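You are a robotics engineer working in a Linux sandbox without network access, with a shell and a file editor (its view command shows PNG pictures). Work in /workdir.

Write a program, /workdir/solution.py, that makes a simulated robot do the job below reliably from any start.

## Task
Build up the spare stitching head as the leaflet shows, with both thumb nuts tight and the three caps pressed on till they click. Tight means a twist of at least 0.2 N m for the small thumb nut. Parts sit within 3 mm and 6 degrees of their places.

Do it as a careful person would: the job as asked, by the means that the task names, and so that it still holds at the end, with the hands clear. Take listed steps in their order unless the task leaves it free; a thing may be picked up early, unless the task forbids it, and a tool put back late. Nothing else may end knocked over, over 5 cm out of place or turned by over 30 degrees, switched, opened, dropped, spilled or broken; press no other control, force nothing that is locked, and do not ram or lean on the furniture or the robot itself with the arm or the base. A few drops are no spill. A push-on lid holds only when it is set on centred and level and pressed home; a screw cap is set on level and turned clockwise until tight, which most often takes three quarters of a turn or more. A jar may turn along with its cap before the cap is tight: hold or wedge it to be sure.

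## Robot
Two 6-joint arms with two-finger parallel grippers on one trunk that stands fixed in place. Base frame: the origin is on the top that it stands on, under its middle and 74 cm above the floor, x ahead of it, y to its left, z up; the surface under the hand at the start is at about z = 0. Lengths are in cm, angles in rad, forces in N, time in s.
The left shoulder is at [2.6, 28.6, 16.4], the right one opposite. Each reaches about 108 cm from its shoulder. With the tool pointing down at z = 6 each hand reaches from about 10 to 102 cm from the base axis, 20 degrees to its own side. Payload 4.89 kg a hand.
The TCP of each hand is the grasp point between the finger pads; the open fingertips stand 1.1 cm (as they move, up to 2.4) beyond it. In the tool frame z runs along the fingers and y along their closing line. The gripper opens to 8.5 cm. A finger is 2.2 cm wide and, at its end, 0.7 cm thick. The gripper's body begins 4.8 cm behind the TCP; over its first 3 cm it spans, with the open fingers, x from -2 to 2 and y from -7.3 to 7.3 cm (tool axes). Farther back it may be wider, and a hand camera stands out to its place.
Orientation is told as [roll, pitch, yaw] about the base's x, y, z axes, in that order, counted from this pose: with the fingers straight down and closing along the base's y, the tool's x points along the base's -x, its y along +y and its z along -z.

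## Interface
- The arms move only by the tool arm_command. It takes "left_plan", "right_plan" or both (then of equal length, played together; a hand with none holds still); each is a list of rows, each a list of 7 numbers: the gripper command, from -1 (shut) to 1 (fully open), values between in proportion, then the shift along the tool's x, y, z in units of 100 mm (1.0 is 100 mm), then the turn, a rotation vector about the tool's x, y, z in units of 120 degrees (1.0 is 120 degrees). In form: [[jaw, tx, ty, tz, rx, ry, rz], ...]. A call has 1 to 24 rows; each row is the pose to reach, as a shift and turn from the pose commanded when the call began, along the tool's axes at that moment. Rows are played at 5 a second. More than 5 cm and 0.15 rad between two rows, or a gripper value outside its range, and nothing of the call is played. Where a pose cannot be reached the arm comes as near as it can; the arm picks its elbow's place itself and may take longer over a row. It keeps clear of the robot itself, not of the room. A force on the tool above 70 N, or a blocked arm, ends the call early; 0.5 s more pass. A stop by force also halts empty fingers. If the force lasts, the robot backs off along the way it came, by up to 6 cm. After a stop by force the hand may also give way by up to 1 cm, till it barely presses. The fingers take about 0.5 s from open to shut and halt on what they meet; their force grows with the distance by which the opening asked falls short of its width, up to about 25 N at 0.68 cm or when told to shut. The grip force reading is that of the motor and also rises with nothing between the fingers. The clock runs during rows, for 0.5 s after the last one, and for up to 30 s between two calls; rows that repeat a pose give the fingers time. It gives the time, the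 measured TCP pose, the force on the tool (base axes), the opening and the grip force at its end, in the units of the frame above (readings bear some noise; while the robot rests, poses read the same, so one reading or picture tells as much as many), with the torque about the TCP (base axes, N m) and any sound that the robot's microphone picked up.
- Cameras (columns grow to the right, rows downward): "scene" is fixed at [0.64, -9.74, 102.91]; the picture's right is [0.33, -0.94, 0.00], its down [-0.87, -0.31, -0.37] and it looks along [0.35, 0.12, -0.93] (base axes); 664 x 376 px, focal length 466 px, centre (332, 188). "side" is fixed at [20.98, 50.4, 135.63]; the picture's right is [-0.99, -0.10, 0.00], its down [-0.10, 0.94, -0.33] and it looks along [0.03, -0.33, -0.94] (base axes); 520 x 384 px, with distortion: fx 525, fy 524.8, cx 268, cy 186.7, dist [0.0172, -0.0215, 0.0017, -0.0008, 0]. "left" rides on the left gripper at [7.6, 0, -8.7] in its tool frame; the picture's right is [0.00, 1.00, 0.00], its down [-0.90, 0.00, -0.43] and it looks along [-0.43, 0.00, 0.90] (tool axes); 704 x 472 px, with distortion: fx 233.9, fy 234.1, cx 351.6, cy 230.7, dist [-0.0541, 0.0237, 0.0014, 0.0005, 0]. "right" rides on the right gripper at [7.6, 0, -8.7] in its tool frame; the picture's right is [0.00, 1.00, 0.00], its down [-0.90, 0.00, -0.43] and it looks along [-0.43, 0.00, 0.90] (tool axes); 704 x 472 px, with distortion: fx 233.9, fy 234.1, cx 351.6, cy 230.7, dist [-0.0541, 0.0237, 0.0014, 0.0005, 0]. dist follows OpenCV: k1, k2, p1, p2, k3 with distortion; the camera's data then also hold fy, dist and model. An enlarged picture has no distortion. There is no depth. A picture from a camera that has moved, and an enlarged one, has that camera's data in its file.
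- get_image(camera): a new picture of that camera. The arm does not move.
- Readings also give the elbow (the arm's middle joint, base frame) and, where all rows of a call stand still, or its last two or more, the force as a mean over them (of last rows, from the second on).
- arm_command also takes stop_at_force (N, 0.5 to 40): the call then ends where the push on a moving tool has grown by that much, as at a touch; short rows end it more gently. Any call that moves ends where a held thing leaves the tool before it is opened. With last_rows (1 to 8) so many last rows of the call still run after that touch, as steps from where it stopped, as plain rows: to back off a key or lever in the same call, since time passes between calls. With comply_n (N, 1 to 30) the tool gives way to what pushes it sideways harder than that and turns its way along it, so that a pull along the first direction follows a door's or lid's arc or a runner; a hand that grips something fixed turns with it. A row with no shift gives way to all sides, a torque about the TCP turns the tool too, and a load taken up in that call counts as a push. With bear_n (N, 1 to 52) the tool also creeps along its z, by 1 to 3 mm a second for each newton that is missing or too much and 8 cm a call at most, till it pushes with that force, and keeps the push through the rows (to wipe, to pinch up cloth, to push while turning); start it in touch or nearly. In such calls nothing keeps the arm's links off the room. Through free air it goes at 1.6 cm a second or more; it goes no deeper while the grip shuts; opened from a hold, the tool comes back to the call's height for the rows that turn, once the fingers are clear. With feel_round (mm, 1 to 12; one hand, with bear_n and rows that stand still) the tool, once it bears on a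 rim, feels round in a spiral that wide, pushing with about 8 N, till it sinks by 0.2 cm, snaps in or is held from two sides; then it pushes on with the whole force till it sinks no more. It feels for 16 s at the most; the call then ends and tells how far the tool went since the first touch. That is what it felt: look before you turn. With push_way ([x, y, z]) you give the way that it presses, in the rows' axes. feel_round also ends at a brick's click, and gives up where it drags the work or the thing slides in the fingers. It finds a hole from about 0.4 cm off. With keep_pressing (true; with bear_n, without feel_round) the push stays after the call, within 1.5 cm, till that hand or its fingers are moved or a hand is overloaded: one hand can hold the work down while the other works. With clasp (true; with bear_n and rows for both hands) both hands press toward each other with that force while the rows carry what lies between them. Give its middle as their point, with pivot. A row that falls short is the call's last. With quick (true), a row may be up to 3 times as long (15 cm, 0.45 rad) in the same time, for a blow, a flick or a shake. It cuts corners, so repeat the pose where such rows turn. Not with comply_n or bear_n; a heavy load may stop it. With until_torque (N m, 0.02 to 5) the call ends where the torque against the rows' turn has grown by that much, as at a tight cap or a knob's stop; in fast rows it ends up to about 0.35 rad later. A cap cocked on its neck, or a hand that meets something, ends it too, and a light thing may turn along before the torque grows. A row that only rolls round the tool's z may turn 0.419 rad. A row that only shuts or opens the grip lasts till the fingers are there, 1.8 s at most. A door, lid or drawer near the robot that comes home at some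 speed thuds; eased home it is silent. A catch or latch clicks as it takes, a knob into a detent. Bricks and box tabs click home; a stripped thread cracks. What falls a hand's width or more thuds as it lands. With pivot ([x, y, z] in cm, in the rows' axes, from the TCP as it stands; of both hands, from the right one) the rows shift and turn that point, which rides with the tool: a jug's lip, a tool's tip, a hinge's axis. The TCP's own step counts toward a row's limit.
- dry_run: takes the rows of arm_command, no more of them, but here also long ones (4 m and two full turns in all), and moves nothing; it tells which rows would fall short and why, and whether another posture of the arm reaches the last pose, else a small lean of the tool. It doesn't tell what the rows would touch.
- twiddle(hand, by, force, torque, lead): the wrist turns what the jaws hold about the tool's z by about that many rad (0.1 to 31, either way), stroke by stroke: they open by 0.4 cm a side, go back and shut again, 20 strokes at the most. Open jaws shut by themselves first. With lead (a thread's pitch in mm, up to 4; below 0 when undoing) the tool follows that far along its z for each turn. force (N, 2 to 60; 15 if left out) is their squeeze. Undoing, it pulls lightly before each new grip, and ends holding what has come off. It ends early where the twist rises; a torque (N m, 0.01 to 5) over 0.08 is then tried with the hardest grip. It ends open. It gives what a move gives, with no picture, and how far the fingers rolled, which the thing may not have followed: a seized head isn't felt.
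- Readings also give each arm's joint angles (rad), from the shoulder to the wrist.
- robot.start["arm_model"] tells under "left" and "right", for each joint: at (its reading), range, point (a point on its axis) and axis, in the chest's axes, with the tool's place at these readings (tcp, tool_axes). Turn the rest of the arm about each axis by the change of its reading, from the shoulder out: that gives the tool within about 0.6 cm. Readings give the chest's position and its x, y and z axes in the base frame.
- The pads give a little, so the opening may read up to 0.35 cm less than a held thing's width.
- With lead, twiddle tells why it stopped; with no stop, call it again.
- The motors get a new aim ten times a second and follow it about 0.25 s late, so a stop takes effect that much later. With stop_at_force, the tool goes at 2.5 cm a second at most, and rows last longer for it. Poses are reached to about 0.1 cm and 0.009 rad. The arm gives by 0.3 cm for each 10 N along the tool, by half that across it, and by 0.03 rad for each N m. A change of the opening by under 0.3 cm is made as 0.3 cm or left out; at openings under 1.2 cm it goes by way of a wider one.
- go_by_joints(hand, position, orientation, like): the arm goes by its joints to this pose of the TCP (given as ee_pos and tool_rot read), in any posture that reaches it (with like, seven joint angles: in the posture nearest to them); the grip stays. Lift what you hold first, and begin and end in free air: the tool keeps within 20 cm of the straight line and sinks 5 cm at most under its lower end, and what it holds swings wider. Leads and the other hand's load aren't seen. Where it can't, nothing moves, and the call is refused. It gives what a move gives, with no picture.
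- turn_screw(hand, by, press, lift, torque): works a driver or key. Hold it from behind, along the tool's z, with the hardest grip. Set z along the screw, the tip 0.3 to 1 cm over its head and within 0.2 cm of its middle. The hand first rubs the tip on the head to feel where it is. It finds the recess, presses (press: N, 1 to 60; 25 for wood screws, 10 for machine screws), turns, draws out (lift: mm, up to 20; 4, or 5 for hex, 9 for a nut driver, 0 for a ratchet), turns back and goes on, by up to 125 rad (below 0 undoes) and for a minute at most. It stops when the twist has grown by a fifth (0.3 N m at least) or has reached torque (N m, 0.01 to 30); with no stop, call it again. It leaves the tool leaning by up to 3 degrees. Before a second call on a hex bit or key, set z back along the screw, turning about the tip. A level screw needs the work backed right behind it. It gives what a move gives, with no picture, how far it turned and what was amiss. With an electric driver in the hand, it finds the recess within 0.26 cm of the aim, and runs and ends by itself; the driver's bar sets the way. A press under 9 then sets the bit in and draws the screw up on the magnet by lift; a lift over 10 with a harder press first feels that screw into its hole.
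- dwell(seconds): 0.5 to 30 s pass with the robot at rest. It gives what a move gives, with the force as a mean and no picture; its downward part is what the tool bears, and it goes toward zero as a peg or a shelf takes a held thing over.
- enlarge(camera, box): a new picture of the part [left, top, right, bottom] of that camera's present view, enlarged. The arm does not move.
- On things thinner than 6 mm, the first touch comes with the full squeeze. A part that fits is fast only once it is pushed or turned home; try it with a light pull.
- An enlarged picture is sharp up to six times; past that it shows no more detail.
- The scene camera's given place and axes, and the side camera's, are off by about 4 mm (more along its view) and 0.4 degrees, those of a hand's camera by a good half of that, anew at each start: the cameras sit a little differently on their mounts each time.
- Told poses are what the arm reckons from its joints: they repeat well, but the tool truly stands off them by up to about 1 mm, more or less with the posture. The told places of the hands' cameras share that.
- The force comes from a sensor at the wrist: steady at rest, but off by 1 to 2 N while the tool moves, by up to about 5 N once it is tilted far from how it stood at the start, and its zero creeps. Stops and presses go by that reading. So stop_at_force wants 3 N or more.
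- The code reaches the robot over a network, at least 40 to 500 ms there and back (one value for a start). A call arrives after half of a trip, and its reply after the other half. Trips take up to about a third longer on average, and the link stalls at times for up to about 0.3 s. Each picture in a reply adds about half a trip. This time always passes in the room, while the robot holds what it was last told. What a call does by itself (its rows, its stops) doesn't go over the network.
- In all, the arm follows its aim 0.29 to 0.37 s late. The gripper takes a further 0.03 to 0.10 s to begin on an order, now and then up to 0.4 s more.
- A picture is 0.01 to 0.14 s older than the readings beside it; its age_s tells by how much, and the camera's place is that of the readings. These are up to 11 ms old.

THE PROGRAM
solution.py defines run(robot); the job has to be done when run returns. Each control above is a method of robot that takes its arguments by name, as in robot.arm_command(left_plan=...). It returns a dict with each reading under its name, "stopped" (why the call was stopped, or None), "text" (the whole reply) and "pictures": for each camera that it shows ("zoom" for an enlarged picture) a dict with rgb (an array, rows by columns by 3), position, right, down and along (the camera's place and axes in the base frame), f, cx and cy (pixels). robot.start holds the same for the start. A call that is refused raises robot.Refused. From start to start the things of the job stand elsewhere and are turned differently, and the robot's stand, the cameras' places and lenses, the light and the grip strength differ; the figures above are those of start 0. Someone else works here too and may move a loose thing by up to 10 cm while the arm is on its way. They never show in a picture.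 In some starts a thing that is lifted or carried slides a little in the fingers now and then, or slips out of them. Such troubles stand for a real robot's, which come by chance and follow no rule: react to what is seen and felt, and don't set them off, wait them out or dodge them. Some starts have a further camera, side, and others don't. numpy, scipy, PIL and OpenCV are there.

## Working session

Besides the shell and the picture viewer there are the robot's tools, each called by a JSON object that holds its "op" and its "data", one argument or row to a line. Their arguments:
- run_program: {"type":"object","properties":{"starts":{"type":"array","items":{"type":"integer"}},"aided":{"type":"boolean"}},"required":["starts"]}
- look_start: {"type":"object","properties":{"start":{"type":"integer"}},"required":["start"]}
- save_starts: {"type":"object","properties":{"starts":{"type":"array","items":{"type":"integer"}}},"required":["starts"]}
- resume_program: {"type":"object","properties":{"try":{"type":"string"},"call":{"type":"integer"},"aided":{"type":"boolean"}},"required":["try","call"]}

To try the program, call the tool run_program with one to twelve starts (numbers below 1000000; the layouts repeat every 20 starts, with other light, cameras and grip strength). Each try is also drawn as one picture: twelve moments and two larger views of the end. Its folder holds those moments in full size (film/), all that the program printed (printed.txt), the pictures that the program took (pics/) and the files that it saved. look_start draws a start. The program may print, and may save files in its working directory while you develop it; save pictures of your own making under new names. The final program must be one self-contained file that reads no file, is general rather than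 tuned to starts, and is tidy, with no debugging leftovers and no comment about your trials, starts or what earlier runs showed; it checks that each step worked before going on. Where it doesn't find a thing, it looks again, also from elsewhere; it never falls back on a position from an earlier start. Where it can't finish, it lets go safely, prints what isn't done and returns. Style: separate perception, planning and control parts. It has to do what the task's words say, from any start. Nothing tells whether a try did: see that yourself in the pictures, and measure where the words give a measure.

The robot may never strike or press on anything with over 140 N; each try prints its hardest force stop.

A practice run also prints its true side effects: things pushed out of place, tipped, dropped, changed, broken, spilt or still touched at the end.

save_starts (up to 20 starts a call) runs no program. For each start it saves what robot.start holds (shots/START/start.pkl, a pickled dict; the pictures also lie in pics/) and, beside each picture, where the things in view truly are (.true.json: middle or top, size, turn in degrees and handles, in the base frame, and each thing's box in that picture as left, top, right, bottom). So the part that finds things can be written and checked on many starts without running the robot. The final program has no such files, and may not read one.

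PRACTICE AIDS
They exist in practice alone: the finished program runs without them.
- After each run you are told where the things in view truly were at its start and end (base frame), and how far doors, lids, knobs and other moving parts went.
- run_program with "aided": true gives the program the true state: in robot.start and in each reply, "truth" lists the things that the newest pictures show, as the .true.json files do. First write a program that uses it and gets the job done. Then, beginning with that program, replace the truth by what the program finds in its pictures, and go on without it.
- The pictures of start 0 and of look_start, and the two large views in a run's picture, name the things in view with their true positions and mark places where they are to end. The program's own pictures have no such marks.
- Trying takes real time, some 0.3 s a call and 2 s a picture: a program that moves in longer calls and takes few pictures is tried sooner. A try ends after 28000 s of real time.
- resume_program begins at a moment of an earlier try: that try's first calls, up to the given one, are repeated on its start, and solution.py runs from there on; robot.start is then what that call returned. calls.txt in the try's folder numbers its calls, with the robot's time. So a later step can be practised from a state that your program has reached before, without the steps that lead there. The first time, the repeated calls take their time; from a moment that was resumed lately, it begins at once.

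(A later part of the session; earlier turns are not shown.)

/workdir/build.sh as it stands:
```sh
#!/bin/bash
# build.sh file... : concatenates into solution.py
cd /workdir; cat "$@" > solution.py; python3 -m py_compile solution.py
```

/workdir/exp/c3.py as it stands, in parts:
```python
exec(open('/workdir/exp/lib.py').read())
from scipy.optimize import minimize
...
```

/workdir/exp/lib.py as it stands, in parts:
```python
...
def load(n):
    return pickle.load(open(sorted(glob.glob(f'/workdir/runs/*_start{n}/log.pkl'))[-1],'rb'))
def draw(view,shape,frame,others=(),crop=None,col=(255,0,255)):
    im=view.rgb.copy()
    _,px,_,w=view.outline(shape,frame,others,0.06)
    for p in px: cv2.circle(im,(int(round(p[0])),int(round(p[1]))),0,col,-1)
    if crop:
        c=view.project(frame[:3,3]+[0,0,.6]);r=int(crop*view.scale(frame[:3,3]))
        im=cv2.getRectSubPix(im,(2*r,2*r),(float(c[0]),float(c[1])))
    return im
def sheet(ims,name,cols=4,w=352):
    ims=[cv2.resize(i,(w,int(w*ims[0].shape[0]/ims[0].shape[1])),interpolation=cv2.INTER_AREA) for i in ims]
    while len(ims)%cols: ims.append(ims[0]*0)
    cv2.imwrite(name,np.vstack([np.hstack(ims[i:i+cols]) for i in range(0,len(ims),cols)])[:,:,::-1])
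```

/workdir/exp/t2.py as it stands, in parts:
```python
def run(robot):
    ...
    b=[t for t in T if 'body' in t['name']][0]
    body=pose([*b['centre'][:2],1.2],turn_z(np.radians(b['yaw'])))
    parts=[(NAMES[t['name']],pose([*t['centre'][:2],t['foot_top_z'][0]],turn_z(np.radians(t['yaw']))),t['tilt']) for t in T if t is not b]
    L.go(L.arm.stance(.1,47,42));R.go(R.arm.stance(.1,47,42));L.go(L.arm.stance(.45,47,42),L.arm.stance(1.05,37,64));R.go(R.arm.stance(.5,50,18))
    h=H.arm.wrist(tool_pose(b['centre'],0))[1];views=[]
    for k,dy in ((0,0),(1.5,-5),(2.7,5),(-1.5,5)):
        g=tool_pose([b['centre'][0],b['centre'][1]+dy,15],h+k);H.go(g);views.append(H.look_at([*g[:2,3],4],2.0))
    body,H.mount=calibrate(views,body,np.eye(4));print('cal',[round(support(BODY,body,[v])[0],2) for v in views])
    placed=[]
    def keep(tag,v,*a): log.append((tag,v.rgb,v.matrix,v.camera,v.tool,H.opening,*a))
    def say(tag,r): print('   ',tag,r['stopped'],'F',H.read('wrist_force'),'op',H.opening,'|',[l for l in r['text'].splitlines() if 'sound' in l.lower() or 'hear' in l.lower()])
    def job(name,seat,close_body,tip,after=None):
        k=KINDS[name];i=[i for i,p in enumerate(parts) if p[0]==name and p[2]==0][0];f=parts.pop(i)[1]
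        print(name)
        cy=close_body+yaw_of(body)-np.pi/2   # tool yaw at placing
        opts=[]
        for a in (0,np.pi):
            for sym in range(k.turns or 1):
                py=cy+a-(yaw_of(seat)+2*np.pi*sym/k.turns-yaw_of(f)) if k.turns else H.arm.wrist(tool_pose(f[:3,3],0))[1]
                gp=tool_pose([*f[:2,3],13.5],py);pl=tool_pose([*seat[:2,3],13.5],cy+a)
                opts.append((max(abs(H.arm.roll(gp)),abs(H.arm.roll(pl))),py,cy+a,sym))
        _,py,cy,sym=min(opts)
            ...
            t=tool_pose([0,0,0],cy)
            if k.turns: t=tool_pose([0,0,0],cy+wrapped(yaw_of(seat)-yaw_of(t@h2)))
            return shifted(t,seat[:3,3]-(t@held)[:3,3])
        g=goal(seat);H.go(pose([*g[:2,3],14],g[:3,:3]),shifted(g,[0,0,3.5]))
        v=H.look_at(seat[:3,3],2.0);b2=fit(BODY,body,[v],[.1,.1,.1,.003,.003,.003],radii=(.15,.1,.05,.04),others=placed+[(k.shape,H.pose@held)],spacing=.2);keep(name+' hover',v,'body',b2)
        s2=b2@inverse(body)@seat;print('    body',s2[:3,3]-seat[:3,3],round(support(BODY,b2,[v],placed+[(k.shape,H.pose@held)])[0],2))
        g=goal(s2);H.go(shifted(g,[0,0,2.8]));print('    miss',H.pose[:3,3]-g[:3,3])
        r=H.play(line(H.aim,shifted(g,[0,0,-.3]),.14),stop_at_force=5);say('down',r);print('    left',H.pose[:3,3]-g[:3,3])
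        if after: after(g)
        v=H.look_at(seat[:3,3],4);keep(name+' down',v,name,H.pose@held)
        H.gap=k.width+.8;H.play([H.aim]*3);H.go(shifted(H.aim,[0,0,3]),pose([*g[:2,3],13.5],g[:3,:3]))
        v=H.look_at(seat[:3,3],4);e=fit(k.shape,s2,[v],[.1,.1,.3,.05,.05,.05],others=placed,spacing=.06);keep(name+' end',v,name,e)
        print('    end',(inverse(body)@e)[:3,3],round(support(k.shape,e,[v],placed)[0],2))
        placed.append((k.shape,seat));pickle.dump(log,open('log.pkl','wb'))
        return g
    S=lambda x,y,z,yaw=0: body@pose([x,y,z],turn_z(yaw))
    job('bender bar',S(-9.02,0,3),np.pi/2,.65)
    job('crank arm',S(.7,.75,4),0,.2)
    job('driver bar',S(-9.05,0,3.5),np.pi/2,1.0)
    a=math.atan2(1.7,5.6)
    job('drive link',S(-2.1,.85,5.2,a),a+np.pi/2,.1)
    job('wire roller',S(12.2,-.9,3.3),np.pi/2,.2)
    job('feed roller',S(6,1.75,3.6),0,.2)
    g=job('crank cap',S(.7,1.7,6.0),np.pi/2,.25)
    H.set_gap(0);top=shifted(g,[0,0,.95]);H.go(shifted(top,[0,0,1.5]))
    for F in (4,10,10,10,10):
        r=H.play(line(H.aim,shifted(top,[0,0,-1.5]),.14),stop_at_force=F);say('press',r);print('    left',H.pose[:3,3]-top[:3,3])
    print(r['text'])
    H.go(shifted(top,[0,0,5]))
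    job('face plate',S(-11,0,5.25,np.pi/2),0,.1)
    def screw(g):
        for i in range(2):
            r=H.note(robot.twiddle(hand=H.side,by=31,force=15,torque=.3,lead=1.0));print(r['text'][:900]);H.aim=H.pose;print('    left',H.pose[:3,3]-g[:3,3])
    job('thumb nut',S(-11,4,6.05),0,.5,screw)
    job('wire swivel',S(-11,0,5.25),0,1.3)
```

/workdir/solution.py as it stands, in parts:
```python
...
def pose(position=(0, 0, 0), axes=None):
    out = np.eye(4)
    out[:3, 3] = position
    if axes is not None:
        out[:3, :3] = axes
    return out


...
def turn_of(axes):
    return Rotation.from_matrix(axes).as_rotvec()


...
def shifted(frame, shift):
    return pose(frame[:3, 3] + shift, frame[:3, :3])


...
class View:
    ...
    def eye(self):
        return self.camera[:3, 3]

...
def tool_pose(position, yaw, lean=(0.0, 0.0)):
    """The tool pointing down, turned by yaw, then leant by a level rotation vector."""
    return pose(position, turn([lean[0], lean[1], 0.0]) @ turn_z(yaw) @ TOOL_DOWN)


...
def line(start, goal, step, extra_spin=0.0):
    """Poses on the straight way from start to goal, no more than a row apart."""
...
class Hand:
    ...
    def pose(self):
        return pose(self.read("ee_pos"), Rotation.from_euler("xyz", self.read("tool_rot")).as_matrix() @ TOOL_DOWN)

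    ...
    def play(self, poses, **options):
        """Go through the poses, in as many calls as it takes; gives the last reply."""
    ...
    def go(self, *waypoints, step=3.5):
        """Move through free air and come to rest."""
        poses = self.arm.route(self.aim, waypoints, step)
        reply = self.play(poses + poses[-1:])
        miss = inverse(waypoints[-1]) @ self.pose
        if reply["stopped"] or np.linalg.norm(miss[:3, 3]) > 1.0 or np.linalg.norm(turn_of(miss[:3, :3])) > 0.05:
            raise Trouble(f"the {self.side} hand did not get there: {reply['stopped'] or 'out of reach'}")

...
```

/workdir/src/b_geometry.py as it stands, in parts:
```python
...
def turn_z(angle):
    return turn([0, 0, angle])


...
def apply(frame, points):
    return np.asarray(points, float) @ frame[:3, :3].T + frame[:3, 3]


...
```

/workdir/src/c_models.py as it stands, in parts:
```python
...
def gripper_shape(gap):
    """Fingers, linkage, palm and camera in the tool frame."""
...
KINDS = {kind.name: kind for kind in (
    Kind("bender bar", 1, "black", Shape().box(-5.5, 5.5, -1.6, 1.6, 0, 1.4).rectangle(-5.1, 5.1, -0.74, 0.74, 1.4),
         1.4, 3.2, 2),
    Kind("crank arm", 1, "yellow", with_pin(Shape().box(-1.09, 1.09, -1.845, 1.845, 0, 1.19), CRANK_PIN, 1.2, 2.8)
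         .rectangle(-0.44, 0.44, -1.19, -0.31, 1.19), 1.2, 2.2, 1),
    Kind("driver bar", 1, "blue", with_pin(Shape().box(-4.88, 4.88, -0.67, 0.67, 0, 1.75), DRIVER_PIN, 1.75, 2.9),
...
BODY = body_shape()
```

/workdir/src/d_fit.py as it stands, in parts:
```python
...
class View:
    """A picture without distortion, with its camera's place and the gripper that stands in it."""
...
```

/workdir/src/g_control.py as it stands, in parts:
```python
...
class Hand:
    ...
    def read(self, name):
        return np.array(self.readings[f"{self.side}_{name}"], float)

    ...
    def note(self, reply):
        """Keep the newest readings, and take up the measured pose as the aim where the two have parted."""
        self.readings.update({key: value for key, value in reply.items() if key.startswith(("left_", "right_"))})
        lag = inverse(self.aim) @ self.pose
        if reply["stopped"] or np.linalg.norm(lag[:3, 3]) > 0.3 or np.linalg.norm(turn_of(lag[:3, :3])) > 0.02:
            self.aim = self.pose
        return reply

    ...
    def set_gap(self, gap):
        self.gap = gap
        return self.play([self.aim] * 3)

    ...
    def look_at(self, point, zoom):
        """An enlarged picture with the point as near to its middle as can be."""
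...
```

{"op": "run_program", "data": {
  "starts": [107],
  "aided": true
}}

```text
start 107: the program ran to its end; ended at 384 s after 184 calls; force stops 0; side effects: none; picture: runs/011_start107/film.png
truly, at the start (base frame, cm): stitching head body middle [32.1, 3.0, 5.0], turned -90.0 degrees; black bender bar middle [44.1, 26.8, 1.9], turned -4.0 degrees; blue driver bar middle [42.5, 36.9, 2.7], turned -84.0 degrees; yellow crank arm middle [43.2, -12.7, 2.6], turned 67.0 degrees; bronze drive link middle [27.1, 30.0, 2.3], turned -90.0 degrees; steel feed roller middle [49.0, -8.1, 1.9], turned -170.0 degrees; steel feed roller middle [34.5, -24.5, 1.9], turned 174.0 degrees; white wire roller middle [44.8, -2.7, 1.8], turned -37.0 degrees; white wire roller middle [40.4, -28.3, 1.8], turned 21.0 degrees; white wire roller middle [44.8, -33.5, 1.8], turned -172.0 degrees; green face plate middle [33.6, 30.0, 2.3], turned -90.0 degrees; wire swivel middle [44.4, 19.2, 2.4], turned -162.0 degrees; red crank cap middle [52.2, -18.5, 1.8], turned 170.0 degrees; black roller cap middle [5.1, -21.4, 0.6], turned 75.0 degrees; small thumb nut middle [44.1, -23.9, 1.9], turned 145.0 degrees; black roller cap middle [19.8, -20.2, 0.8], turned -90.0 degrees
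truly, at the end (base frame, cm): stitching head body middle [32.1, 3.0, 5.0], turned -90.0 degrees; black bender bar middle [32.1, 12.0, 5.2], turned 90.0 degrees; blue driver bar middle [31.3, 12.1, 6.4], turned -90.0 degrees; yellow crank arm middle [32.9, 2.3, 6.6], turned -90.0 degrees; bronze drive link middle [33.1, 5.0, 7.1], turned -74.0 degrees; steel feed roller middle [33.9, -3.0, 5.5], turned 165.0 degrees; steel feed roller middle [34.5, -24.5, 1.9], turned 174.0 degrees; white wire roller middle [31.2, -9.2, 5.1], turned 22.0 degrees; white wire roller middle [40.4, -28.3, 1.8], turned 21.0 degrees; white wire roller middle [44.8, -33.5, 1.8], turned -172.0 degrees; green face plate middle [32.1, 14.1, 7.4], turned -180.0 degrees; wire swivel middle [32.2, 14.0, 8.3], turned 151.0 degrees; red crank cap middle [33.6, 0.1, 4.8], turned 147.0 degrees; black roller cap middle [5.1, -21.4, 0.6], turned 75.0 degrees; small thumb nut middle [36.1, 14.0, 8.2], turned 99.0 degrees; black roller cap middle [19.8, -20.2, 0.8], turned -90.0 degrees
e on the tool changed by as much as was asked; the commanded pose now lies on the row's line, as far along as the tool got F [0.6 0.2 0.6] op 2.52 | []
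    left [-0.049  0.039  0.669]
time: 312.9
left_ee_pos: [12.78, 3.23, 64.03]
left_tool_rot: [-0.004, 0.0, -1.051]
left_wrist_force: [0.2, -0.1, -0.1]
left_mean force: [0.25, -0.14, -0.01]
left_wrist_torque: [0.04, 0.05, 0.01]
left_opening: 8.52
left_grip_force: 0.1
left_joint angles: [1.047, 0.023, 0.0, 0.702, 0.726, 1.567, -0.003]
left_elbow: [5.91, 40.82, 58.91]
right_ee_pos: [36.07, 14.03, 10.32]
right_tool_rot: [0.007, -0.005, -1.745]
right_wrist_force: [0.4, 0.0, 0.0]
right_mean force: [0.34, -0.11, -0.06]
right_wrist_torque: [0.01, 0.05, -0.01]
right_opening: 3.84
right_grip_force: 0.2
right_joint angles: [0.869, 0.452, 0.0, 1.658, 2.108, 1.58, 2.615]
right_elbow: [17.4, -27.39, 54.59]
chest position: [-0.01, 0.01, 16.42]
chest axes: [[1.0, 0.0, 0.0], [0.0, 1.0, 0.0], [0.0, 0.0, 1.0]]
fingers rolled: 17.453
strokes: 7
    left [-0.129  0.039  0.309]
time: 359.9
left_ee_pos: [12.78, 3.23, 64.03]
left_tool_rot: [-0.004, 0.0, -1.051]
left_wrist_force: [0.5, 0.3, -0.6]
left_mean force: [0.43, -0.17, -0.08]
left_wrist_torque: [-0.01, 0.08, 0.0]
left_opening: 8.52
left_grip_force: 0.1
left_joint angles: [1.047, 0.023, 0.0, 0.702, 0.726, 1.567, -0.003]
left_elbow: [5.91, 40.82, 58.91]
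right_ee_pos: [36.03, 14.05, 10.17]
right_tool_rot: [-0.01, -0.011, -0.112]
right_wrist_force: [0.3, -0.4, -0.4]
right_mean force: [0.24, -0.21, -0.23]
right_wrist_torque: [0.07, 0.05, 0.0]
right_opening: 3.84
right_grip_force: 0.1
right_joint angles: [0.873, 0.456, 0.0, 1.655, 2.107, 1.585, 0.984]
right_elbow: [17.5, -27.2, 54.6]
chest position: [-0.01, 0.01, 16.42]
chest axes: [[1.0, 0.0, 0.0], [0.0, 1.0, 0.0], [0.0, 0.0, 1.0]]
fingers rolled: 7.226
strokes: 5
stopped: it turns too hard, or the strokes slip, at about 0.22 N m
    left [-0.169  0.059  0.159]
    end [-11.036   4.049   6.181] 0.9
wire swivel
    loc [ 0.    -0.    -0.065] 0.76
    miss [-0.022  0.021  0.024]
    shut None F [ 0.1 -0.5  0.5] op 1.36 | []
    held [0.015 0.    3.705] [ 0.082 -0.032 -0.249] [0.804 0.201 0.001] 0.9
    body [-0.004  0.002  0.003] 0.79
    miss [0.026 0.042 2.836]
    down stopped in row 20 (right hand): the force on the tool changed by as much as was asked; the commanded pose now lies on the row's line, as far along as the tool got F [ 2.2  0.6 -0.4] op 1.36 | []
    left [0.026 0.062 0.666]
    end [-11.046   0.032   5.887] 0.43
```

```bash
cd /workdir && sed -e 's/the force on the tool changed by as much as was asked; the commanded pose now lies on the row.s line, as far along as the tool got/FORCE/' runs/011_start107/printed.txt | grep -v '^\(left_\|right_\|chest\|time\)' | cut -c1-200
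```

```text
cal [np.float64(0.83), np.float64(0.8), np.float64(0.84), np.float64(0.85)]
bender bar
    loc [-0.014 -0.004 -0.096] 0.73
    miss [-0.135 -0.016  0.01 ]
    shut None F [ 0.6 -0.4  0.1] op 3.2 | []
    held [0.129 0.    2.976] [-0.    -0.018  0.018] [-0.25   0.044  0.005] 0.97
    body [0.006 0.024 0.015] 0.79
    miss [ 0.106 -0.007  2.811]
    down stopped in row 20 (right hand): FORCE F [ 0.2  0.  -2.5] op 3.2 | []
    left [0.116 0.013 0.531]
    end [-8.905  0.116  3.373] 0.81
crank arm
    loc [ 0.026 -0.019 -0.001] 0.83
    miss [-0.003 -0.041  0.004]
    shut None F [ 0.3 -0.3  0.2] op 2.2 | []
    held [0.005 0.    2.601] [ 0.045  0.011 -0.054] [-0.088  2.307 -0.1  ] 0.78
    body [ 0.019  0.004 -0.003] 0.81
    miss [-0.048  0.011  2.806]
    down stopped in row 23 (right hand): FORCE F [0.4 0.1 0.8] op 2.2 | []
    left [-0.078  0.011  0.006]
    end [0.69  0.764 4.039] 0.9
driver bar
    loc [-0.01  -0.004  0.03 ] 0.82
    miss [ 0.005 -0.08  -0.001]
    shut None F [-0.2 -1.4  0.8] op 1.4 | []
    held [-0.012  0.     3.43 ] [ 0.125  0.008 -0.118] [-0.352  2.095  0.216] 0.95
    body [0.002 0.006 0.009] 0.74
    miss [0.109 0.001 2.803]
    down stopped in row 14 (right hand): FORCE F [ 0.5 -0.4 -1.6] op 1.4 | []
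    left [ 0.089 -0.029  1.403]
    end [-8.836 -0.009  5.751] 0.8
drive link
    loc [-0.013  0.001 -0.067] 0.95
    miss [-0.059 -0.103 -0.037]
    shut None F [ 0.1 -0.6  0.8] op 1.8 | []
    held [0.062 0.    2.557] [ 0.028  0.003 -0.098] [0.001 0.78  0.765] 0.88
    body [-0.012 -0.001  0.007] 0.84
    miss [-0.067  0.025  2.773]
    down stopped in row 18 (right hand): FORCE F [ 0.5 -0.7  0.4] op 1.8 | []
    left [-0.007  0.055  0.833]
    end [-2.035  0.92   5.38 ] 0.66
wire roller
    loc [ 0.041  0.008 -0.053] 0.89
    miss [0.017 0.013 0.022]
    shut None F [ 0.6 -0.3  0.4] op 1.56 | []
    held [-0.015  0.     2.603] [-0.058 -0.042  0.005] [0.061 0.21  0.001] 0.86
    body [ 0.002  0.005 -0.023] 0.91
    miss [-0.089 -0.064  2.727]
    down stopped in row 23 (right hand): FORCE F [ 0.8 -0.2  0.6] op 1.56 | []
    left [-0.029  0.006 -0.053]
    end [12.264 -0.908  3.327] 0.92
feed roller
    loc [ 0.047 -0.006 -0.057] 0.85
    miss [ 0.051 -0.025  0.05 ]
    shut None F [ 0.6 -0.6 -0.1] op 3.28 | []
    held [-0.056  0.     2.467] [-0.023 -0.066 -0.086] [0.368 0.098 0.001] 0.86
    body [ 0.021 -0.001 -0.018] 0.85
    miss [-0.02  -0.114  2.812]
    down stopped in row 23 (right hand): FORCE F [ 0.7 -0.1  0.2] op 3.28 | []
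    left [-0.01  -0.004 -0.018]
    end [6.037 1.76  3.628] 0.81
crank cap
    loc [ 0.036  0.022 -0.049] 0.78
    miss [-0.016  0.004  0.018]
    shut None F [ 0.6 -0.7  0.5] op 1.48 | []
    held [0.016 0.    2.659] [ 0.039 -0.056 -0.071] [-1.276  2.325  0.019] 0.67
    body [-0.013 -0.006 -0.023] 0.85
    miss [ 0.013 -0.068  2.781]
    down stopped in row 18 (right hand): FORCE F [ 0.7 -0.4  0.7] op 1.48 | []
    left [-0.007 -0.038  0.761]
    end [0.696 1.757 6.087] 0.23
    press stopped in row 17 (right hand): FORCE F [ 0.5 -0.5  0.9] op 0.0 | []
    left [ 0.043 -0.028 -0.399]
    press stopped in row 5 (right hand): FORCE F [ 0.7 -0.6  1.5] op 0.0 | []
    left [ 0.053 -0.008 -0.399]
    press stopped in row 5 (right hand): FORCE F [ 0.6 -0.5  1.7] op 0.0 | []
    left [ 0.053  0.002 -0.389]
    press stopped in row 4 (right hand): FORCE F [ 0.8 -0.6  1.3] op 0.0 | []
    left [ 0.053 -0.008 -0.399]
    press stopped in row 5 (right hand): FORCE F [ 0.5 -0.3  1.4] op 0.0 | []
    left [ 0.063  0.012 -0.399]
right joints allow a turn about the tool's z of: [3.84, -2.094]
stopped in row 5 (right hand): FORCE
face plate
    loc [-0.017  0.005 -0.033] 0.89
    miss [0.085 0.063 0.04 ]
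    shut None F [-0.3 -1.3  1.3] op 4.4 | []
    held [-0.085  0.     2.252] [ 0.004 -0.038  0.008] [-0.262 -0.167  0.006] 0.92
    body [-0.002  0.021 -0.028] 0.79
    miss [-0.036 -0.147  2.76 ]
    down stopped in row 18 (right hand): FORCE F [ 0.6 -0.2 -2.2] op 4.4 | []
    left [-0.076 -0.047  0.85 ]
    end [-10.92   -0.058   5.945] 0.72
thumb nut
    loc [ 0.028 -0.009  0.007] 0.73
    miss [-0.076 -0.051  0.11 ]
    shut None F [ 0.4 -0.3  0.8] op 2.52 | []
    held [0.076 0.    2.773] [-0.129  0.023  0.132] [-0.091  0.017 -0.   ] 0.88
    body [0.007 0.002 0.013] 0.74
    miss [ 0.031 -0.041  2.879]
    down stopped in row 18 (right hand): FORCE F [0.6 0.2 0.6] op 2.52 | []
    left [-0.049  0.039  0.669]
fingers rolled: 17.453
strokes: 7
    left [-0.129  0.039  0.309]
fingers rolled: 7.226
strokes: 5
stopped: it turns too hard, or the strokes slip, at about 0.22 N m
    left [-0.169  0.059  0.159]
    end [-11.036   4.049   6.181] 0.9
wire swivel
    loc [ 0.    -0.    -0.065] 0.76
    miss [-0.022  0.021  0.024]
    shut None F [ 0.1 -0.5  0.5] op 1.36 | []
    held [0.015 0.    3.705] [ 0.082 -0.032 -0.249] [0.804 0.201 0.001] 0.9
    body [-0.004  0.002  0.003] 0.79
    miss [0.026 0.042 2.836]
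    down stopped in row 20 (right hand): FORCE F [ 2.2  0.6 -0.4] op 1.36 | []
    left [0.026 0.062 0.666]
    end [-11.046   0.032   5.887] 0.43
```

```bash
cd /workdir && cat > exp/sh.py <<'E'
exec(open('/workdir/exp/lib.py').read())
log=pickle.load(open(sys.argv[1]+'/log.pkl','rb'));pat=sys.argv[2].split(',');ims=[]
for tag,rgb,K,cam,tool,gap,name,f in log:
    if not any(p in tag for p in pat): continue
    v=View.__new__(View);v.rgb=rgb;v.matrix=K;v.camera=cam;v.tool=tool;v.gripper=gripper_shape(gap);v.smoothed={}
    im=draw(v,BODY if name=='body' else KINDS[name].shape,f);cv2.putText(im,tag,(5,25),0,.8,(255,255,0),2);ims.append(im)
sheet(ims,'v/a.png',int(sys.argv[3]),1400//int(sys.argv[3]))
E
python3 exp/sh.py runs/011_start107 held 4
```

```text
(no output)
```

View /workdir/v/a.png

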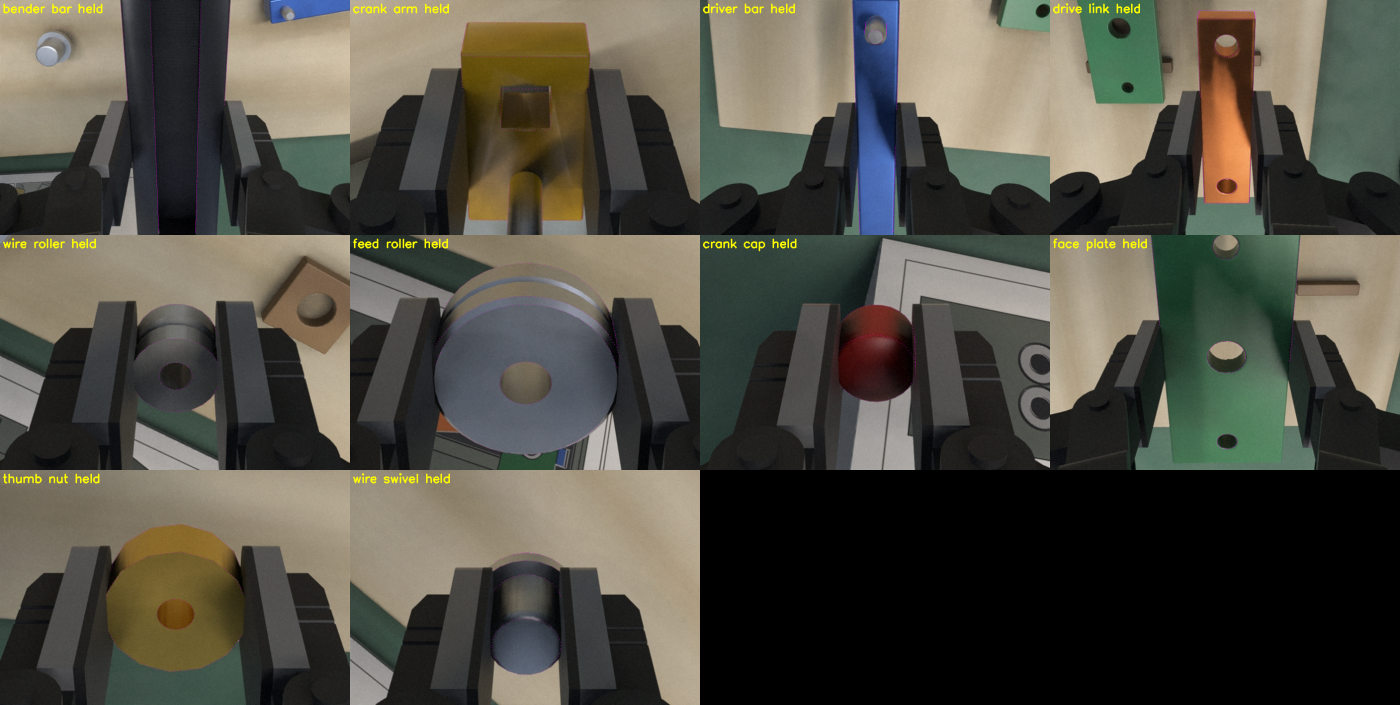

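```bash
cd /workdir && python3 - <<'E'
s=open('exp/t2.py').read()
s=s.replace("""    placed=[]
""","""    placed=[]
    g0=tool_pose([32,12,14],0.3);H.go(g0)
    for ax in range(3):
        for i in range(12):
            g=shifted(g0,np.eye(3)[ax]*.03*i);H.play([g,g]);print('lat',ax,i,(H.pose[:3,3]-g0[:3,3]),turn_of(H.pose[:3,:3]@g0[:3,:3].T)*1000,H.read('joint angles'))
""")
s=s.replace("""        if after: after(g)
""","""        if H.pose[2,3]-g[2,3]>.25 and name!='thumb nut':
            r=H.play([H.aim]*3,bear_n=10,feel_round=3);H.aim=H.pose;say('feel',r);print('    left',H.pose[:3,3]-g[:3,3],[l for l in r['text'].splitlines() if not l.startswith(('left_','right_','chest'))])
        if after: after(g)
""")
s=s.replace("""    g=job('crank cap',S(.7,1.7,6.0),np.pi/2,.25)
""","""    def push(g):
        for F in (10,20,30,40):
            r=H.play(line(H.aim,shifted(g,[0,0,-1.2]),.14),stop_at_force=F);say('push',r);print('    left',H.pose[:3,3]-g[:3,3],[l for l in r['text'].splitlines() if not l.startswith(('left_','right_','chest','stopped'))])
            if H.pose[2,3]-g[2,3]<.1: break
    g=job('crank cap',S(.7,1.7,6.0),np.pi/2,.25,push)
""")
s=s.replace("for F in (4,10,10,10,10):","for F in (4,20,40):").replace("    print(r['text'])\n","")
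s=s.replace("print(r['text'][:900])","print([l for l in r['text'].splitlines() if not l.startswith(('left_','right_','chest'))])")
s=s.replace("r['stopped'],'F'","(r['stopped'] or '')[:60],'F'")
open('exp/t2.py','w').write(s)
E
./build.sh src/{a_head,b_geometry,c_models,d_fit,f_kin,g_control}.py exp/t2.py; echo '    print("\n"*3000)' >> solution.py
```

```text
(no output)
```

{"op": "run_program", "data": {
  "starts": [107],
  "aided": true
}}

```text
start 107: the program crashed; ended at 270 s after 173 calls; force stops 0; side effects: none; picture: runs/012_start107/film.png
truly, at the start (base frame, cm): stitching head body middle [32.1, 3.0, 5.0], turned -90.0 degrees; black bender bar middle [44.1, 26.8, 1.9], turned -4.0 degrees; blue driver bar middle [42.5, 36.9, 2.7], turned -84.0 degrees; yellow crank arm middle [43.2, -12.7, 2.6], turned 67.0 degrees; bronze drive link middle [27.1, 30.0, 2.3], turned -90.0 degrees; steel feed roller middle [49.0, -8.1, 1.9], turned -170.0 degrees; steel feed roller middle [34.5, -24.5, 1.9], turned 174.0 degrees; white wire roller middle [44.8, -2.7, 1.8], turned -37.0 degrees; white wire roller middle [40.4, -28.3, 1.8], turned 21.0 degrees; white wire roller middle [44.8, -33.5, 1.8], turned -172.0 degrees; green face plate middle [33.6, 30.0, 2.3], turned -90.0 degrees; wire swivel middle [44.4, 19.2, 2.4], turned -162.0 degrees; red crank cap middle [52.2, -18.5, 1.8], turned 170.0 degrees; black roller cap middle [5.1, -21.4, 0.6], turned 75.0 degrees; small thumb nut middle [44.1, -23.9, 1.9], turned 145.0 degrees; black roller cap middle [19.8, -20.2, 0.8], turned -90.0 degrees
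truly, at the end (base frame, cm): stitching head body middle [32.1, 3.0, 5.0], turned -90.0 degrees; black bender bar middle [32.1, 12.0, 4.9], turned 90.0 degrees; blue driver bar middle [32.1, 12.0, 6.1], turned -90.0 degrees; yellow crank arm middle [32.8, 2.3, 6.6], turned -90.0 degrees; bronze drive link middle [32.9, 5.1, 6.8], turned -73.0 degrees; steel feed roller middle [33.8, -3.0, 5.5], turned 166.0 degrees; steel feed roller middle [34.5, -24.5, 1.9], turned 174.0 degrees; white wire roller middle [31.2, -9.2, 5.1], turned 22.0 degrees; white wire roller middle [40.4, -28.3, 1.8], turned 21.0 degrees; white wire roller middle [44.8, -33.5, 1.8], turned -172.0 degrees; green face plate middle [33.6, 30.0, 2.3], turned -90.0 degrees; wire swivel middle [44.4, 19.2, 2.4], turned -162.0 degrees; red crank cap middle [33.8, 2.3, 7.9], turned -113.0 degrees; black roller cap middle [5.1, -21.4, 0.6], turned 75.0 degrees; small thumb nut middle [44.1, -23.9, 1.9], turned 145.0 degrees; black roller cap middle [19.8, -20.2, 0.8], turned -90.0 degrees
  0.024] [0.145 0.223 0.001] 0.84
    body [ 0.003  0.046 -0.01 ] 0.89
    miss [-0.018 -0.06   2.823]
    down stopped in row 23 (right hand): the force on the tool change F [ 0.3 -0.7  0.6] op 1.56 | []
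    left [ 0.012 -0.01  -0.007]
    end [12.229 -0.868  3.32 ] 0.94
feed roller
    loc [ 0.03   0.011 -0.03 ] 0.61
    miss [ 0.001 -0.001  0.037]
    shut  F [ 0.3 -0.4  0.6] op 3.28 | []
    held [-0.001  0.     2.479] [-0.038 -0.041 -0.046] [ 0.624 -0.044  0.   ] 0.85
    body [0.006 0.023 0.021] 0.85
    miss [-0.035 -0.01   2.81 ]
    down stopped in row 23 (right hand): the force on the tool change F [ 0.1 -0.4  0.7] op 3.28 | []
    left [-0.025 -0.    -0.06 ]
    end [5.983 1.729 3.66 ] 0.84
crank cap
    loc [ 0.02   0.019 -0.04 ] 0.77
    miss [ 0.094 -0.102 -0.063]
    shut  F [ 0.6 -0.6  0.4] op 1.48 | []
    held [-0.093  0.     2.739] [-0.002 -0.052 -0.122] [-1.724  2.629 -0.012] 0.7
    body [-0.011 -0.009  0.005] 0.88
    miss [ 0.    -0.048  2.812]
    down stopped in row 23 (right hand): the force on the tool change F [ 0.6 -0.4  1.3] op 1.48 | []
    left [0.06  0.002 0.152]
    push stopped in row 5 (right hand): the force on the tool changed F [ 0.6 -0.3  2.2] op 1.48 | []
    left [0.07  0.002 0.152] ['time: 252.2', "right joints allow a turn about the tool's z of: [3.84, -2.094]"]
    push stopped in row 10 (right hand): the force on the tool change F [1.5 0.6 2.3] op 1.48 | ['heard: snap']
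    left [ 0.04   0.042 -0.218] ['time: 255.0', "right joints allow a turn about the tool's z of: [3.84, -2.094]", 'heard: snap']
    end [0.666 1.688 5.963] 0.9
    press stopped in row 14 (right hand): the force on the tool change F [ 0.6 -0.5  0.8] op 0.0 | []
    left [ 0.02   0.042 -0.008]
    press stopped in row 9 (right hand): the force on the tool changed F [ 0.8 -0.3  2.9] op 0.0 | []
    left [ 0.06   0.012 -0.028]
    press  F [ 4.8 -1.4 32.7] op 0.0 | []
    left [ 0.23   0.072 -0.148]
Traceback (most recent call last):
  File "solution.py", line 714, in run
    H.go(shifted(top,[0,0,5]))
    ~~~~^^^^^^^^^^^^^^^^^^^^^^
  File "solution.py", line 607, in go
    raise Trouble(f"the {self.side} hand did not get there: {reply['stopped'] or 'out of reach'}")
<run_path>.Trouble: the right hand did not get there: out of reach
```

```bash
cd /workdir && grep -v '^$' runs/012_start107/printed.txt | cut -c1-420
```

```text
cal [np.float64(0.84), np.float64(0.8), np.float64(0.84), np.float64(0.85)]
lat 0 0 [ 0.09  0.   -0.02] [-0.59   1.911 -1.   ] [0.895 0.332 0.    1.728 2.059 1.569 0.597]
lat 0 1 [ 0.09  0.   -0.02] [-0.59   1.911 -1.   ] [0.895 0.332 0.    1.728 2.059 1.569 0.597]
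lat 0 2 [ 0.09  0.   -0.02] [-0.59   1.911 -1.   ] [0.895 0.332 0.    1.728 2.059 1.569 0.597]
lat 0 3 [ 0.16  0.04 -0.02] [-0.59   1.911 -1.   ] [0.895 0.333 0.    1.724 2.058 1.569 0.597]
lat 0 4 [ 0.2  -0.03 -0.02] [-0.59   1.911 -1.   ] [0.894 0.333 0.    1.726 2.059 1.569 0.595]
lat 0 5 [ 0.2  -0.03 -0.03] [-0.59   1.911 -1.   ] [0.894 0.333 0.    1.726 2.058 1.571 0.595]
lat 0 6 [ 0.2  -0.03 -0.03] [-0.59   1.911 -1.   ] [0.894 0.333 0.    1.726 2.058 1.569 0.595]
lat 0 7 [ 0.3   0.02 -0.04] [-0.59   1.911 -1.   ] [0.892 0.335 0.    1.724 2.058 1.569 0.593]
lat 0 8 [ 0.3   0.02 -0.04] [-0.59   1.911 -1.   ] [0.892 0.335 0.    1.724 2.058 1.569 0.593]
lat 0 9 [ 0.3   0.02 -0.04] [-0.59   1.911 -1.   ] [0.892 0.335 0.    1.724 2.058 1.569 0.593]
lat 0 10 [ 0.43 -0.02 -0.04] [-0.59   1.911 -1.   ] [0.89  0.335 0.    1.723 2.058 1.569 0.592]
lat 0 11 [ 0.43 -0.02 -0.03] [-0.59   1.911 -1.   ] [0.89  0.335 0.    1.723 2.058 1.571 0.592]
lat 1 0 [ 0.06  0.01 -0.04] [ 0.  0. -1.] [0.895 0.332 0.    1.728 2.059 1.571 0.597]
lat 1 1 [ 0.06  0.01 -0.05] [-0.59   1.911 -1.   ] [0.895 0.332 0.    1.728 2.059 1.569 0.597]
lat 1 2 [ 0.06  0.01 -0.04] [-0.59   1.911 -1.   ] [0.895 0.332 0.    1.728 2.059 1.569 0.597]
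lat 1 3 [ 0.04  0.1  -0.06] [-0.59   1.911 -1.   ] [0.897 0.333 0.    1.724 2.058 1.571 0.599]
lat 1 4 [ 0.04  0.1  -0.05] [-0.59   1.911 -1.   ] [0.897 0.333 0.    1.726 2.058 1.569 0.599]
lat 1 5 [ 0.12  0.14 -0.05] [-0.59   1.911 -1.   ] [0.897 0.335 0.    1.723 2.058 1.569 0.599]
lat 1 6 [ 0.12  0.14 -0.05] [-0.59   1.911 -1.   ] [0.897 0.335 0.    1.723 2.058 1.569 0.599]
lat 1 7 [ 0.07  0.25 -0.05] [-0.59   1.911 -1.   ] [0.897 0.337 0.    1.721 2.058 1.571 0.6  ]
lat 1 8 [ 0.07  0.25 -0.04] [-0.59   1.911 -1.   ] [0.897 0.337 0.    1.721 2.058 1.569 0.6  ]
lat 1 9 [ 0.07  0.25 -0.04] [-0.59   1.911 -1.   ] [0.897 0.337 0.    1.721 2.058 1.569 0.6  ]
lat 1 10 [ 0.07  0.25 -0.04] [-0.59   1.911 -1.   ] [0.897 0.337 0.    1.721 2.058 1.569 0.6  ]
lat 1 11 [ 0.12  0.37 -0.07] [-0.59   1.911 -1.   ] [0.899 0.34  0.    1.717 2.056 1.569 0.6  ]
lat 2 0 [ 0.08  0.03 -0.02] [ 0.  0. -1.] [0.895 0.332 0.    1.726 2.058 1.569 0.597]
lat 2 1 [ 0.08  0.03 -0.03] [-0.59   1.911 -1.   ] [0.895 0.333 0.    1.726 2.058 1.569 0.597]
lat 2 2 [0.08 0.04 0.09] [-0.59   1.911 -1.   ] [0.895 0.332 0.    1.724 2.056 1.569 0.597]
lat 2 3 [0.08 0.04 0.09] [-0.59   1.911 -1.   ] [0.895 0.332 0.    1.724 2.056 1.569 0.597]
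lat 2 4 [0.08 0.04 0.09] [-0.59   1.911 -1.   ] [0.895 0.332 0.    1.724 2.056 1.569 0.597]
lat 2 5 [0.08 0.04 0.09] [-0.59   1.911 -1.   ] [0.895 0.332 0.    1.724 2.056 1.569 0.597]
lat 2 6 [0.09 0.03 0.17] [-0.59   1.911 -1.   ] [0.895 0.33  0.    1.724 2.053 1.569 0.597]
lat 2 7 [0.09 0.03 0.17] [-0.59   1.911 -1.   ] [0.895 0.33  0.    1.724 2.053 1.569 0.597]
lat 2 8 [0.09 0.03 0.17] [-0.59   1.911 -1.   ] [0.895 0.33  0.    1.724 2.053 1.569 0.597]
lat 2 9 [0.09 0.04 0.28] [-0.59   1.911 -1.   ] [0.895 0.33  0.    1.723 2.051 1.569 0.597]
lat 2 10 [0.09 0.04 0.27] [-0.59   1.911 -1.   ] [0.895 0.33  0.    1.723 2.051 1.569 0.597]
lat 2 11 [0.09 0.04 0.27] [-0.59   1.911 -1.   ] [0.895 0.33  0.    1.723 2.051 1.569 0.597]
bender bar
    loc [-0.017 -0.007 -0.07 ] 0.75
    miss [-0.087  0.014  0.006]
    shut  F [ 0.9 -0.6  0.1] op 3.2 | []
    held [0.08  0.    2.981] [-0.    -0.028  0.033] [-0.17   0.057  0.071] 0.96
    body [0.01  0.013 0.022] 0.79
    miss [ 0.075 -0.049  2.748]
    down stopped in row 20 (right hand): the force on the tool change F [ 0.5 -0.3 -2.5] op 3.2 | []
    left [0.135 0.001 0.508]
    feel stopped in row 3 (right hand): it sank and bears again, or i F [ 0.7 -0.3 -2.8] op 3.2 | []
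    left [-0.055  0.001 -0.022] ['time: 101.3', "right joints allow a turn about the tool's z of: [3.665, -2.269]", 'the right tool went since the first touch: [-0.19, 0.02, -0.53]', 'stopped in row 3 (right hand): it sank and bears again, or is held from two sides; the commanded pose is now the measured one']
    end [-9.016 -0.062  3.257] 0.74
crank arm
    loc [ 0.023  0.003 -0.038] 0.91
    miss [-0.014 -0.023  0.057]
    shut  F [ 0.7 -0.3  0. ] op 2.2 | []
    held [0.019 0.    2.548] [ 0.049  0.023 -0.037] [-0.     2.375 -0.065] 0.81
    body [0.005 0.017 0.011] 0.85
    miss [0.05  0.006 2.795]
    down stopped in row 23 (right hand): the force on the tool change F [ 0.4 -0.2  0.5] op 2.2 | []
    left [-0.     0.046 -0.035]
    end [0.62  0.754 4.04 ] 0.9
driver bar
    loc [-0.023  0.002  0.004] 0.81
    miss [ 0.059 -0.067 -0.077]
    shut  F [0.7 0.1 0. ] op 1.4 | []
    held [-0.052  0.     3.506] [ 0.167  0.003 -0.156] [-0.219  2.063  0.237] 0.94
    body [0.01  0.012 0.008] 0.8
    miss [ 0.004 -0.086  2.817]
    down stopped in row 17 (right hand): the force on the tool change F [ 0.9 -0.4 -1.5] op 1.4 | []
    left [ 0.094 -0.016  0.927]
    feel stopped in row 3 (right hand): it sank and bears again, or i F [ 0.2 -0.1 -1.9] op 1.4 | []
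    left [-0.096 -0.036 -0.133] ['time: 154.2', "right joints allow a turn about the tool's z of: [3.665, -2.269]", 'the right tool went since the first touch: [-0.18, -0.02, -1.0]', 'stopped in row 3 (right hand): it sank and bears again, or is held from two sides; the commanded pose is now the measured one']
    end [-8.918 -0.007  3.598] 0.91
drive link
    loc [-0.018  0.014 -0.031] 0.93
    miss [ 0.014  0.012 -0.021]
    shut  F [0.7 0.2 0.4] op 1.8 | []
    held [-0.006  0.     2.541] [ 0.041 -0.    -0.058] [0.028 0.674 0.173] 0.86
    body [-0.006  0.017 -0.008] 0.83
    miss [ 0.027 -0.039  2.873]
    down stopped in row 23 (right hand): the force on the tool change F [ 0.4 -0.5  0.2] op 1.8 | []
    left [ 0.037  0.011 -0.027]
    end [-2.251  0.836  4.896] 0.95
wire roller
    loc [ 0.024 -0.003 -0.004] 0.9
    miss [0.048 0.044 0.011]
    shut  F [ 0.5 -0.4  0.5] op 1.56 | []
    held [-0.061  0.     2.614] [-0.047 -0.013  0.024] [0.145 0.223 0.001] 0.84
    body [ 0.003  0.046 -0.01 ] 0.89
    miss [-0.018 -0.06   2.823]
    down stopped in row 23 (right hand): the force on the tool change F [ 0.3 -0.7  0.6] op 1.56 | []
    left [ 0.012 -0.01  -0.007]
    end [12.229 -0.868  3.32 ] 0.94
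feed roller
    loc [ 0.03   0.011 -0.03 ] 0.61
    miss [ 0.001 -0.001  0.037]
    shut  F [ 0.3 -0.4  0.6] op 3.28 | []
    held [-0.001  0.     2.479] [-0.038 -0.041 -0.046] [ 0.624 -0.044  0.   ] 0.85
    body [0.006 0.023 0.021] 0.85
    miss [-0.035 -0.01   2.81 ]
    down stopped in row 23 (right hand): the force on the tool change F [ 0.1 -0.4  0.7] op 3.28 | []
    left [-0.025 -0.    -0.06 ]
    end [5.983 1.729 3.66 ] 0.84
crank cap
    loc [ 0.02   0.019 -0.04 ] 0.77
    miss [ 0.094 -0.102 -0.063]
    shut  F [ 0.6 -0.6  0.4] op 1.48 | []
    held [-0.093  0.     2.739] [-0.002 -0.052 -0.122] [-1.724  2.629 -0.012] 0.7
    body [-0.011 -0.009  0.005] 0.88
    miss [ 0.    -0.048  2.812]
    down stopped in row 23 (right hand): the force on the tool change F [ 0.6 -0.4  1.3] op 1.48 | []
    left [0.06  0.002 0.152]
    push stopped in row 5 (right hand): the force on the tool changed F [ 0.6 -0.3  2.2] op 1.48 | []
    left [0.07  0.002 0.152] ['time: 252.2', "right joints allow a turn about the tool's z of: [3.84, -2.094]"]
    push stopped in row 10 (right hand): the force on the tool change F [1.5 0.6 2.3] op 1.48 | ['heard: snap']
    left [ 0.04   0.042 -0.218] ['time: 255.0', "right joints allow a turn about the tool's z of: [3.84, -2.094]", 'heard: snap']
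    end [0.666 1.688 5.963] 0.9
    press stopped in row 14 (right hand): the force on the tool change F [ 0.6 -0.5  0.8] op 0.0 | []
    left [ 0.02   0.042 -0.008]
    press stopped in row 9 (right hand): the force on the tool changed F [ 0.8 -0.3  2.9] op 0.0 | []
    left [ 0.06   0.012 -0.028]
    press  F [ 4.8 -1.4 32.7] op 0.0 | []
    left [ 0.23   0.072 -0.148]
Traceback (most recent call last):
  File "solution.py", line 714, in run
    H.go(shifted(top,[0,0,5]))
    ~~~~^^^^^^^^^^^^^^^^^^^^^^
  File "solution.py", line 607, in go
    raise Trouble(f"the {self.side} hand did not get there: {reply['stopped'] or 'out of reach'}")
<run_path>.Trouble: the right hand did not get there: out of reach
```

```bash
cd /workdir && python3 - <<'E'
s=open('exp/t2.py').read()
i=s.index("    g0=tool_pose([32,12,14]");j=s.index("    def keep")
s=s[:i]+s[j:]
i=s.index("    job('wire roller'");j=s.index("    def push")
s=s[:i]+s[j:]
i=s.index("    def push");j=s.index("    job('face plate'")
s=s[:i]+"""    def push(g):
        for F in (10,25):
            r=H.play([H.aim]*10,bear_n=F);say('push',r);print('    left',H.pose[:3,3]-g[:3,3],[l for l in r['text'].splitlines() if not l.startswith(('left_','right_','chest'))])
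            H.aim=H.pose;r=H.play([shifted(H.aim,[0,0,0])]*3);say('still',r);print('    left',H.pose[:3,3]-g[:3,3])
    job('crank cap',S(.7,1.7,6.0),np.pi/2,.25,push)
"""+s[j:]
i=s.index("    def screw");j=s.index("    job('thumb nut'")
s=s[:i]+"""    def screw(g):
        for i in range(4):
            r=H.note(robot.twiddle(hand=H.side,by=31,force=15,torque=.3,lead=1.0));print([l for l in r['text'].splitlines() if not l.startswith(('left_','right_','chest'))],[k for k in r if not k.startswith(('left_','right_'))]);H.aim=H.pose;print('    left',H.pose[:3,3]-g[:3,3])
            v=H.look_at(apply(H.pose,[0,0,2]),4);keep('nut',v,'thumb nut',S(-11,4,6.05))
            if r['stopped']: break
        H.go(H.aim@pose(axes=turn_z(-.5)));H.set_gap(0);print('T',H.read('wrist_torque'),H.read('grip_force'))
        for i in range(14):
            r=H.play([H.aim@pose(axes=turn_z(.04))]*3);print('T',H.read('wrist_torque'),H.read('wrist_force'),r['stopped'],H.read('tool_rot'),r.get('heard'))
            if abs(H.read('wrist_torque')[2])>.45: break
"""+s[j:]
s+='    print("\\n"*3000)\n'
open('exp/t2.py','w').write(s)
E
./build.sh src/{a_head,b_geometry,c_models,d_fit,f_kin,g_control}.py exp/t2.py
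```

```text
(no output)
```

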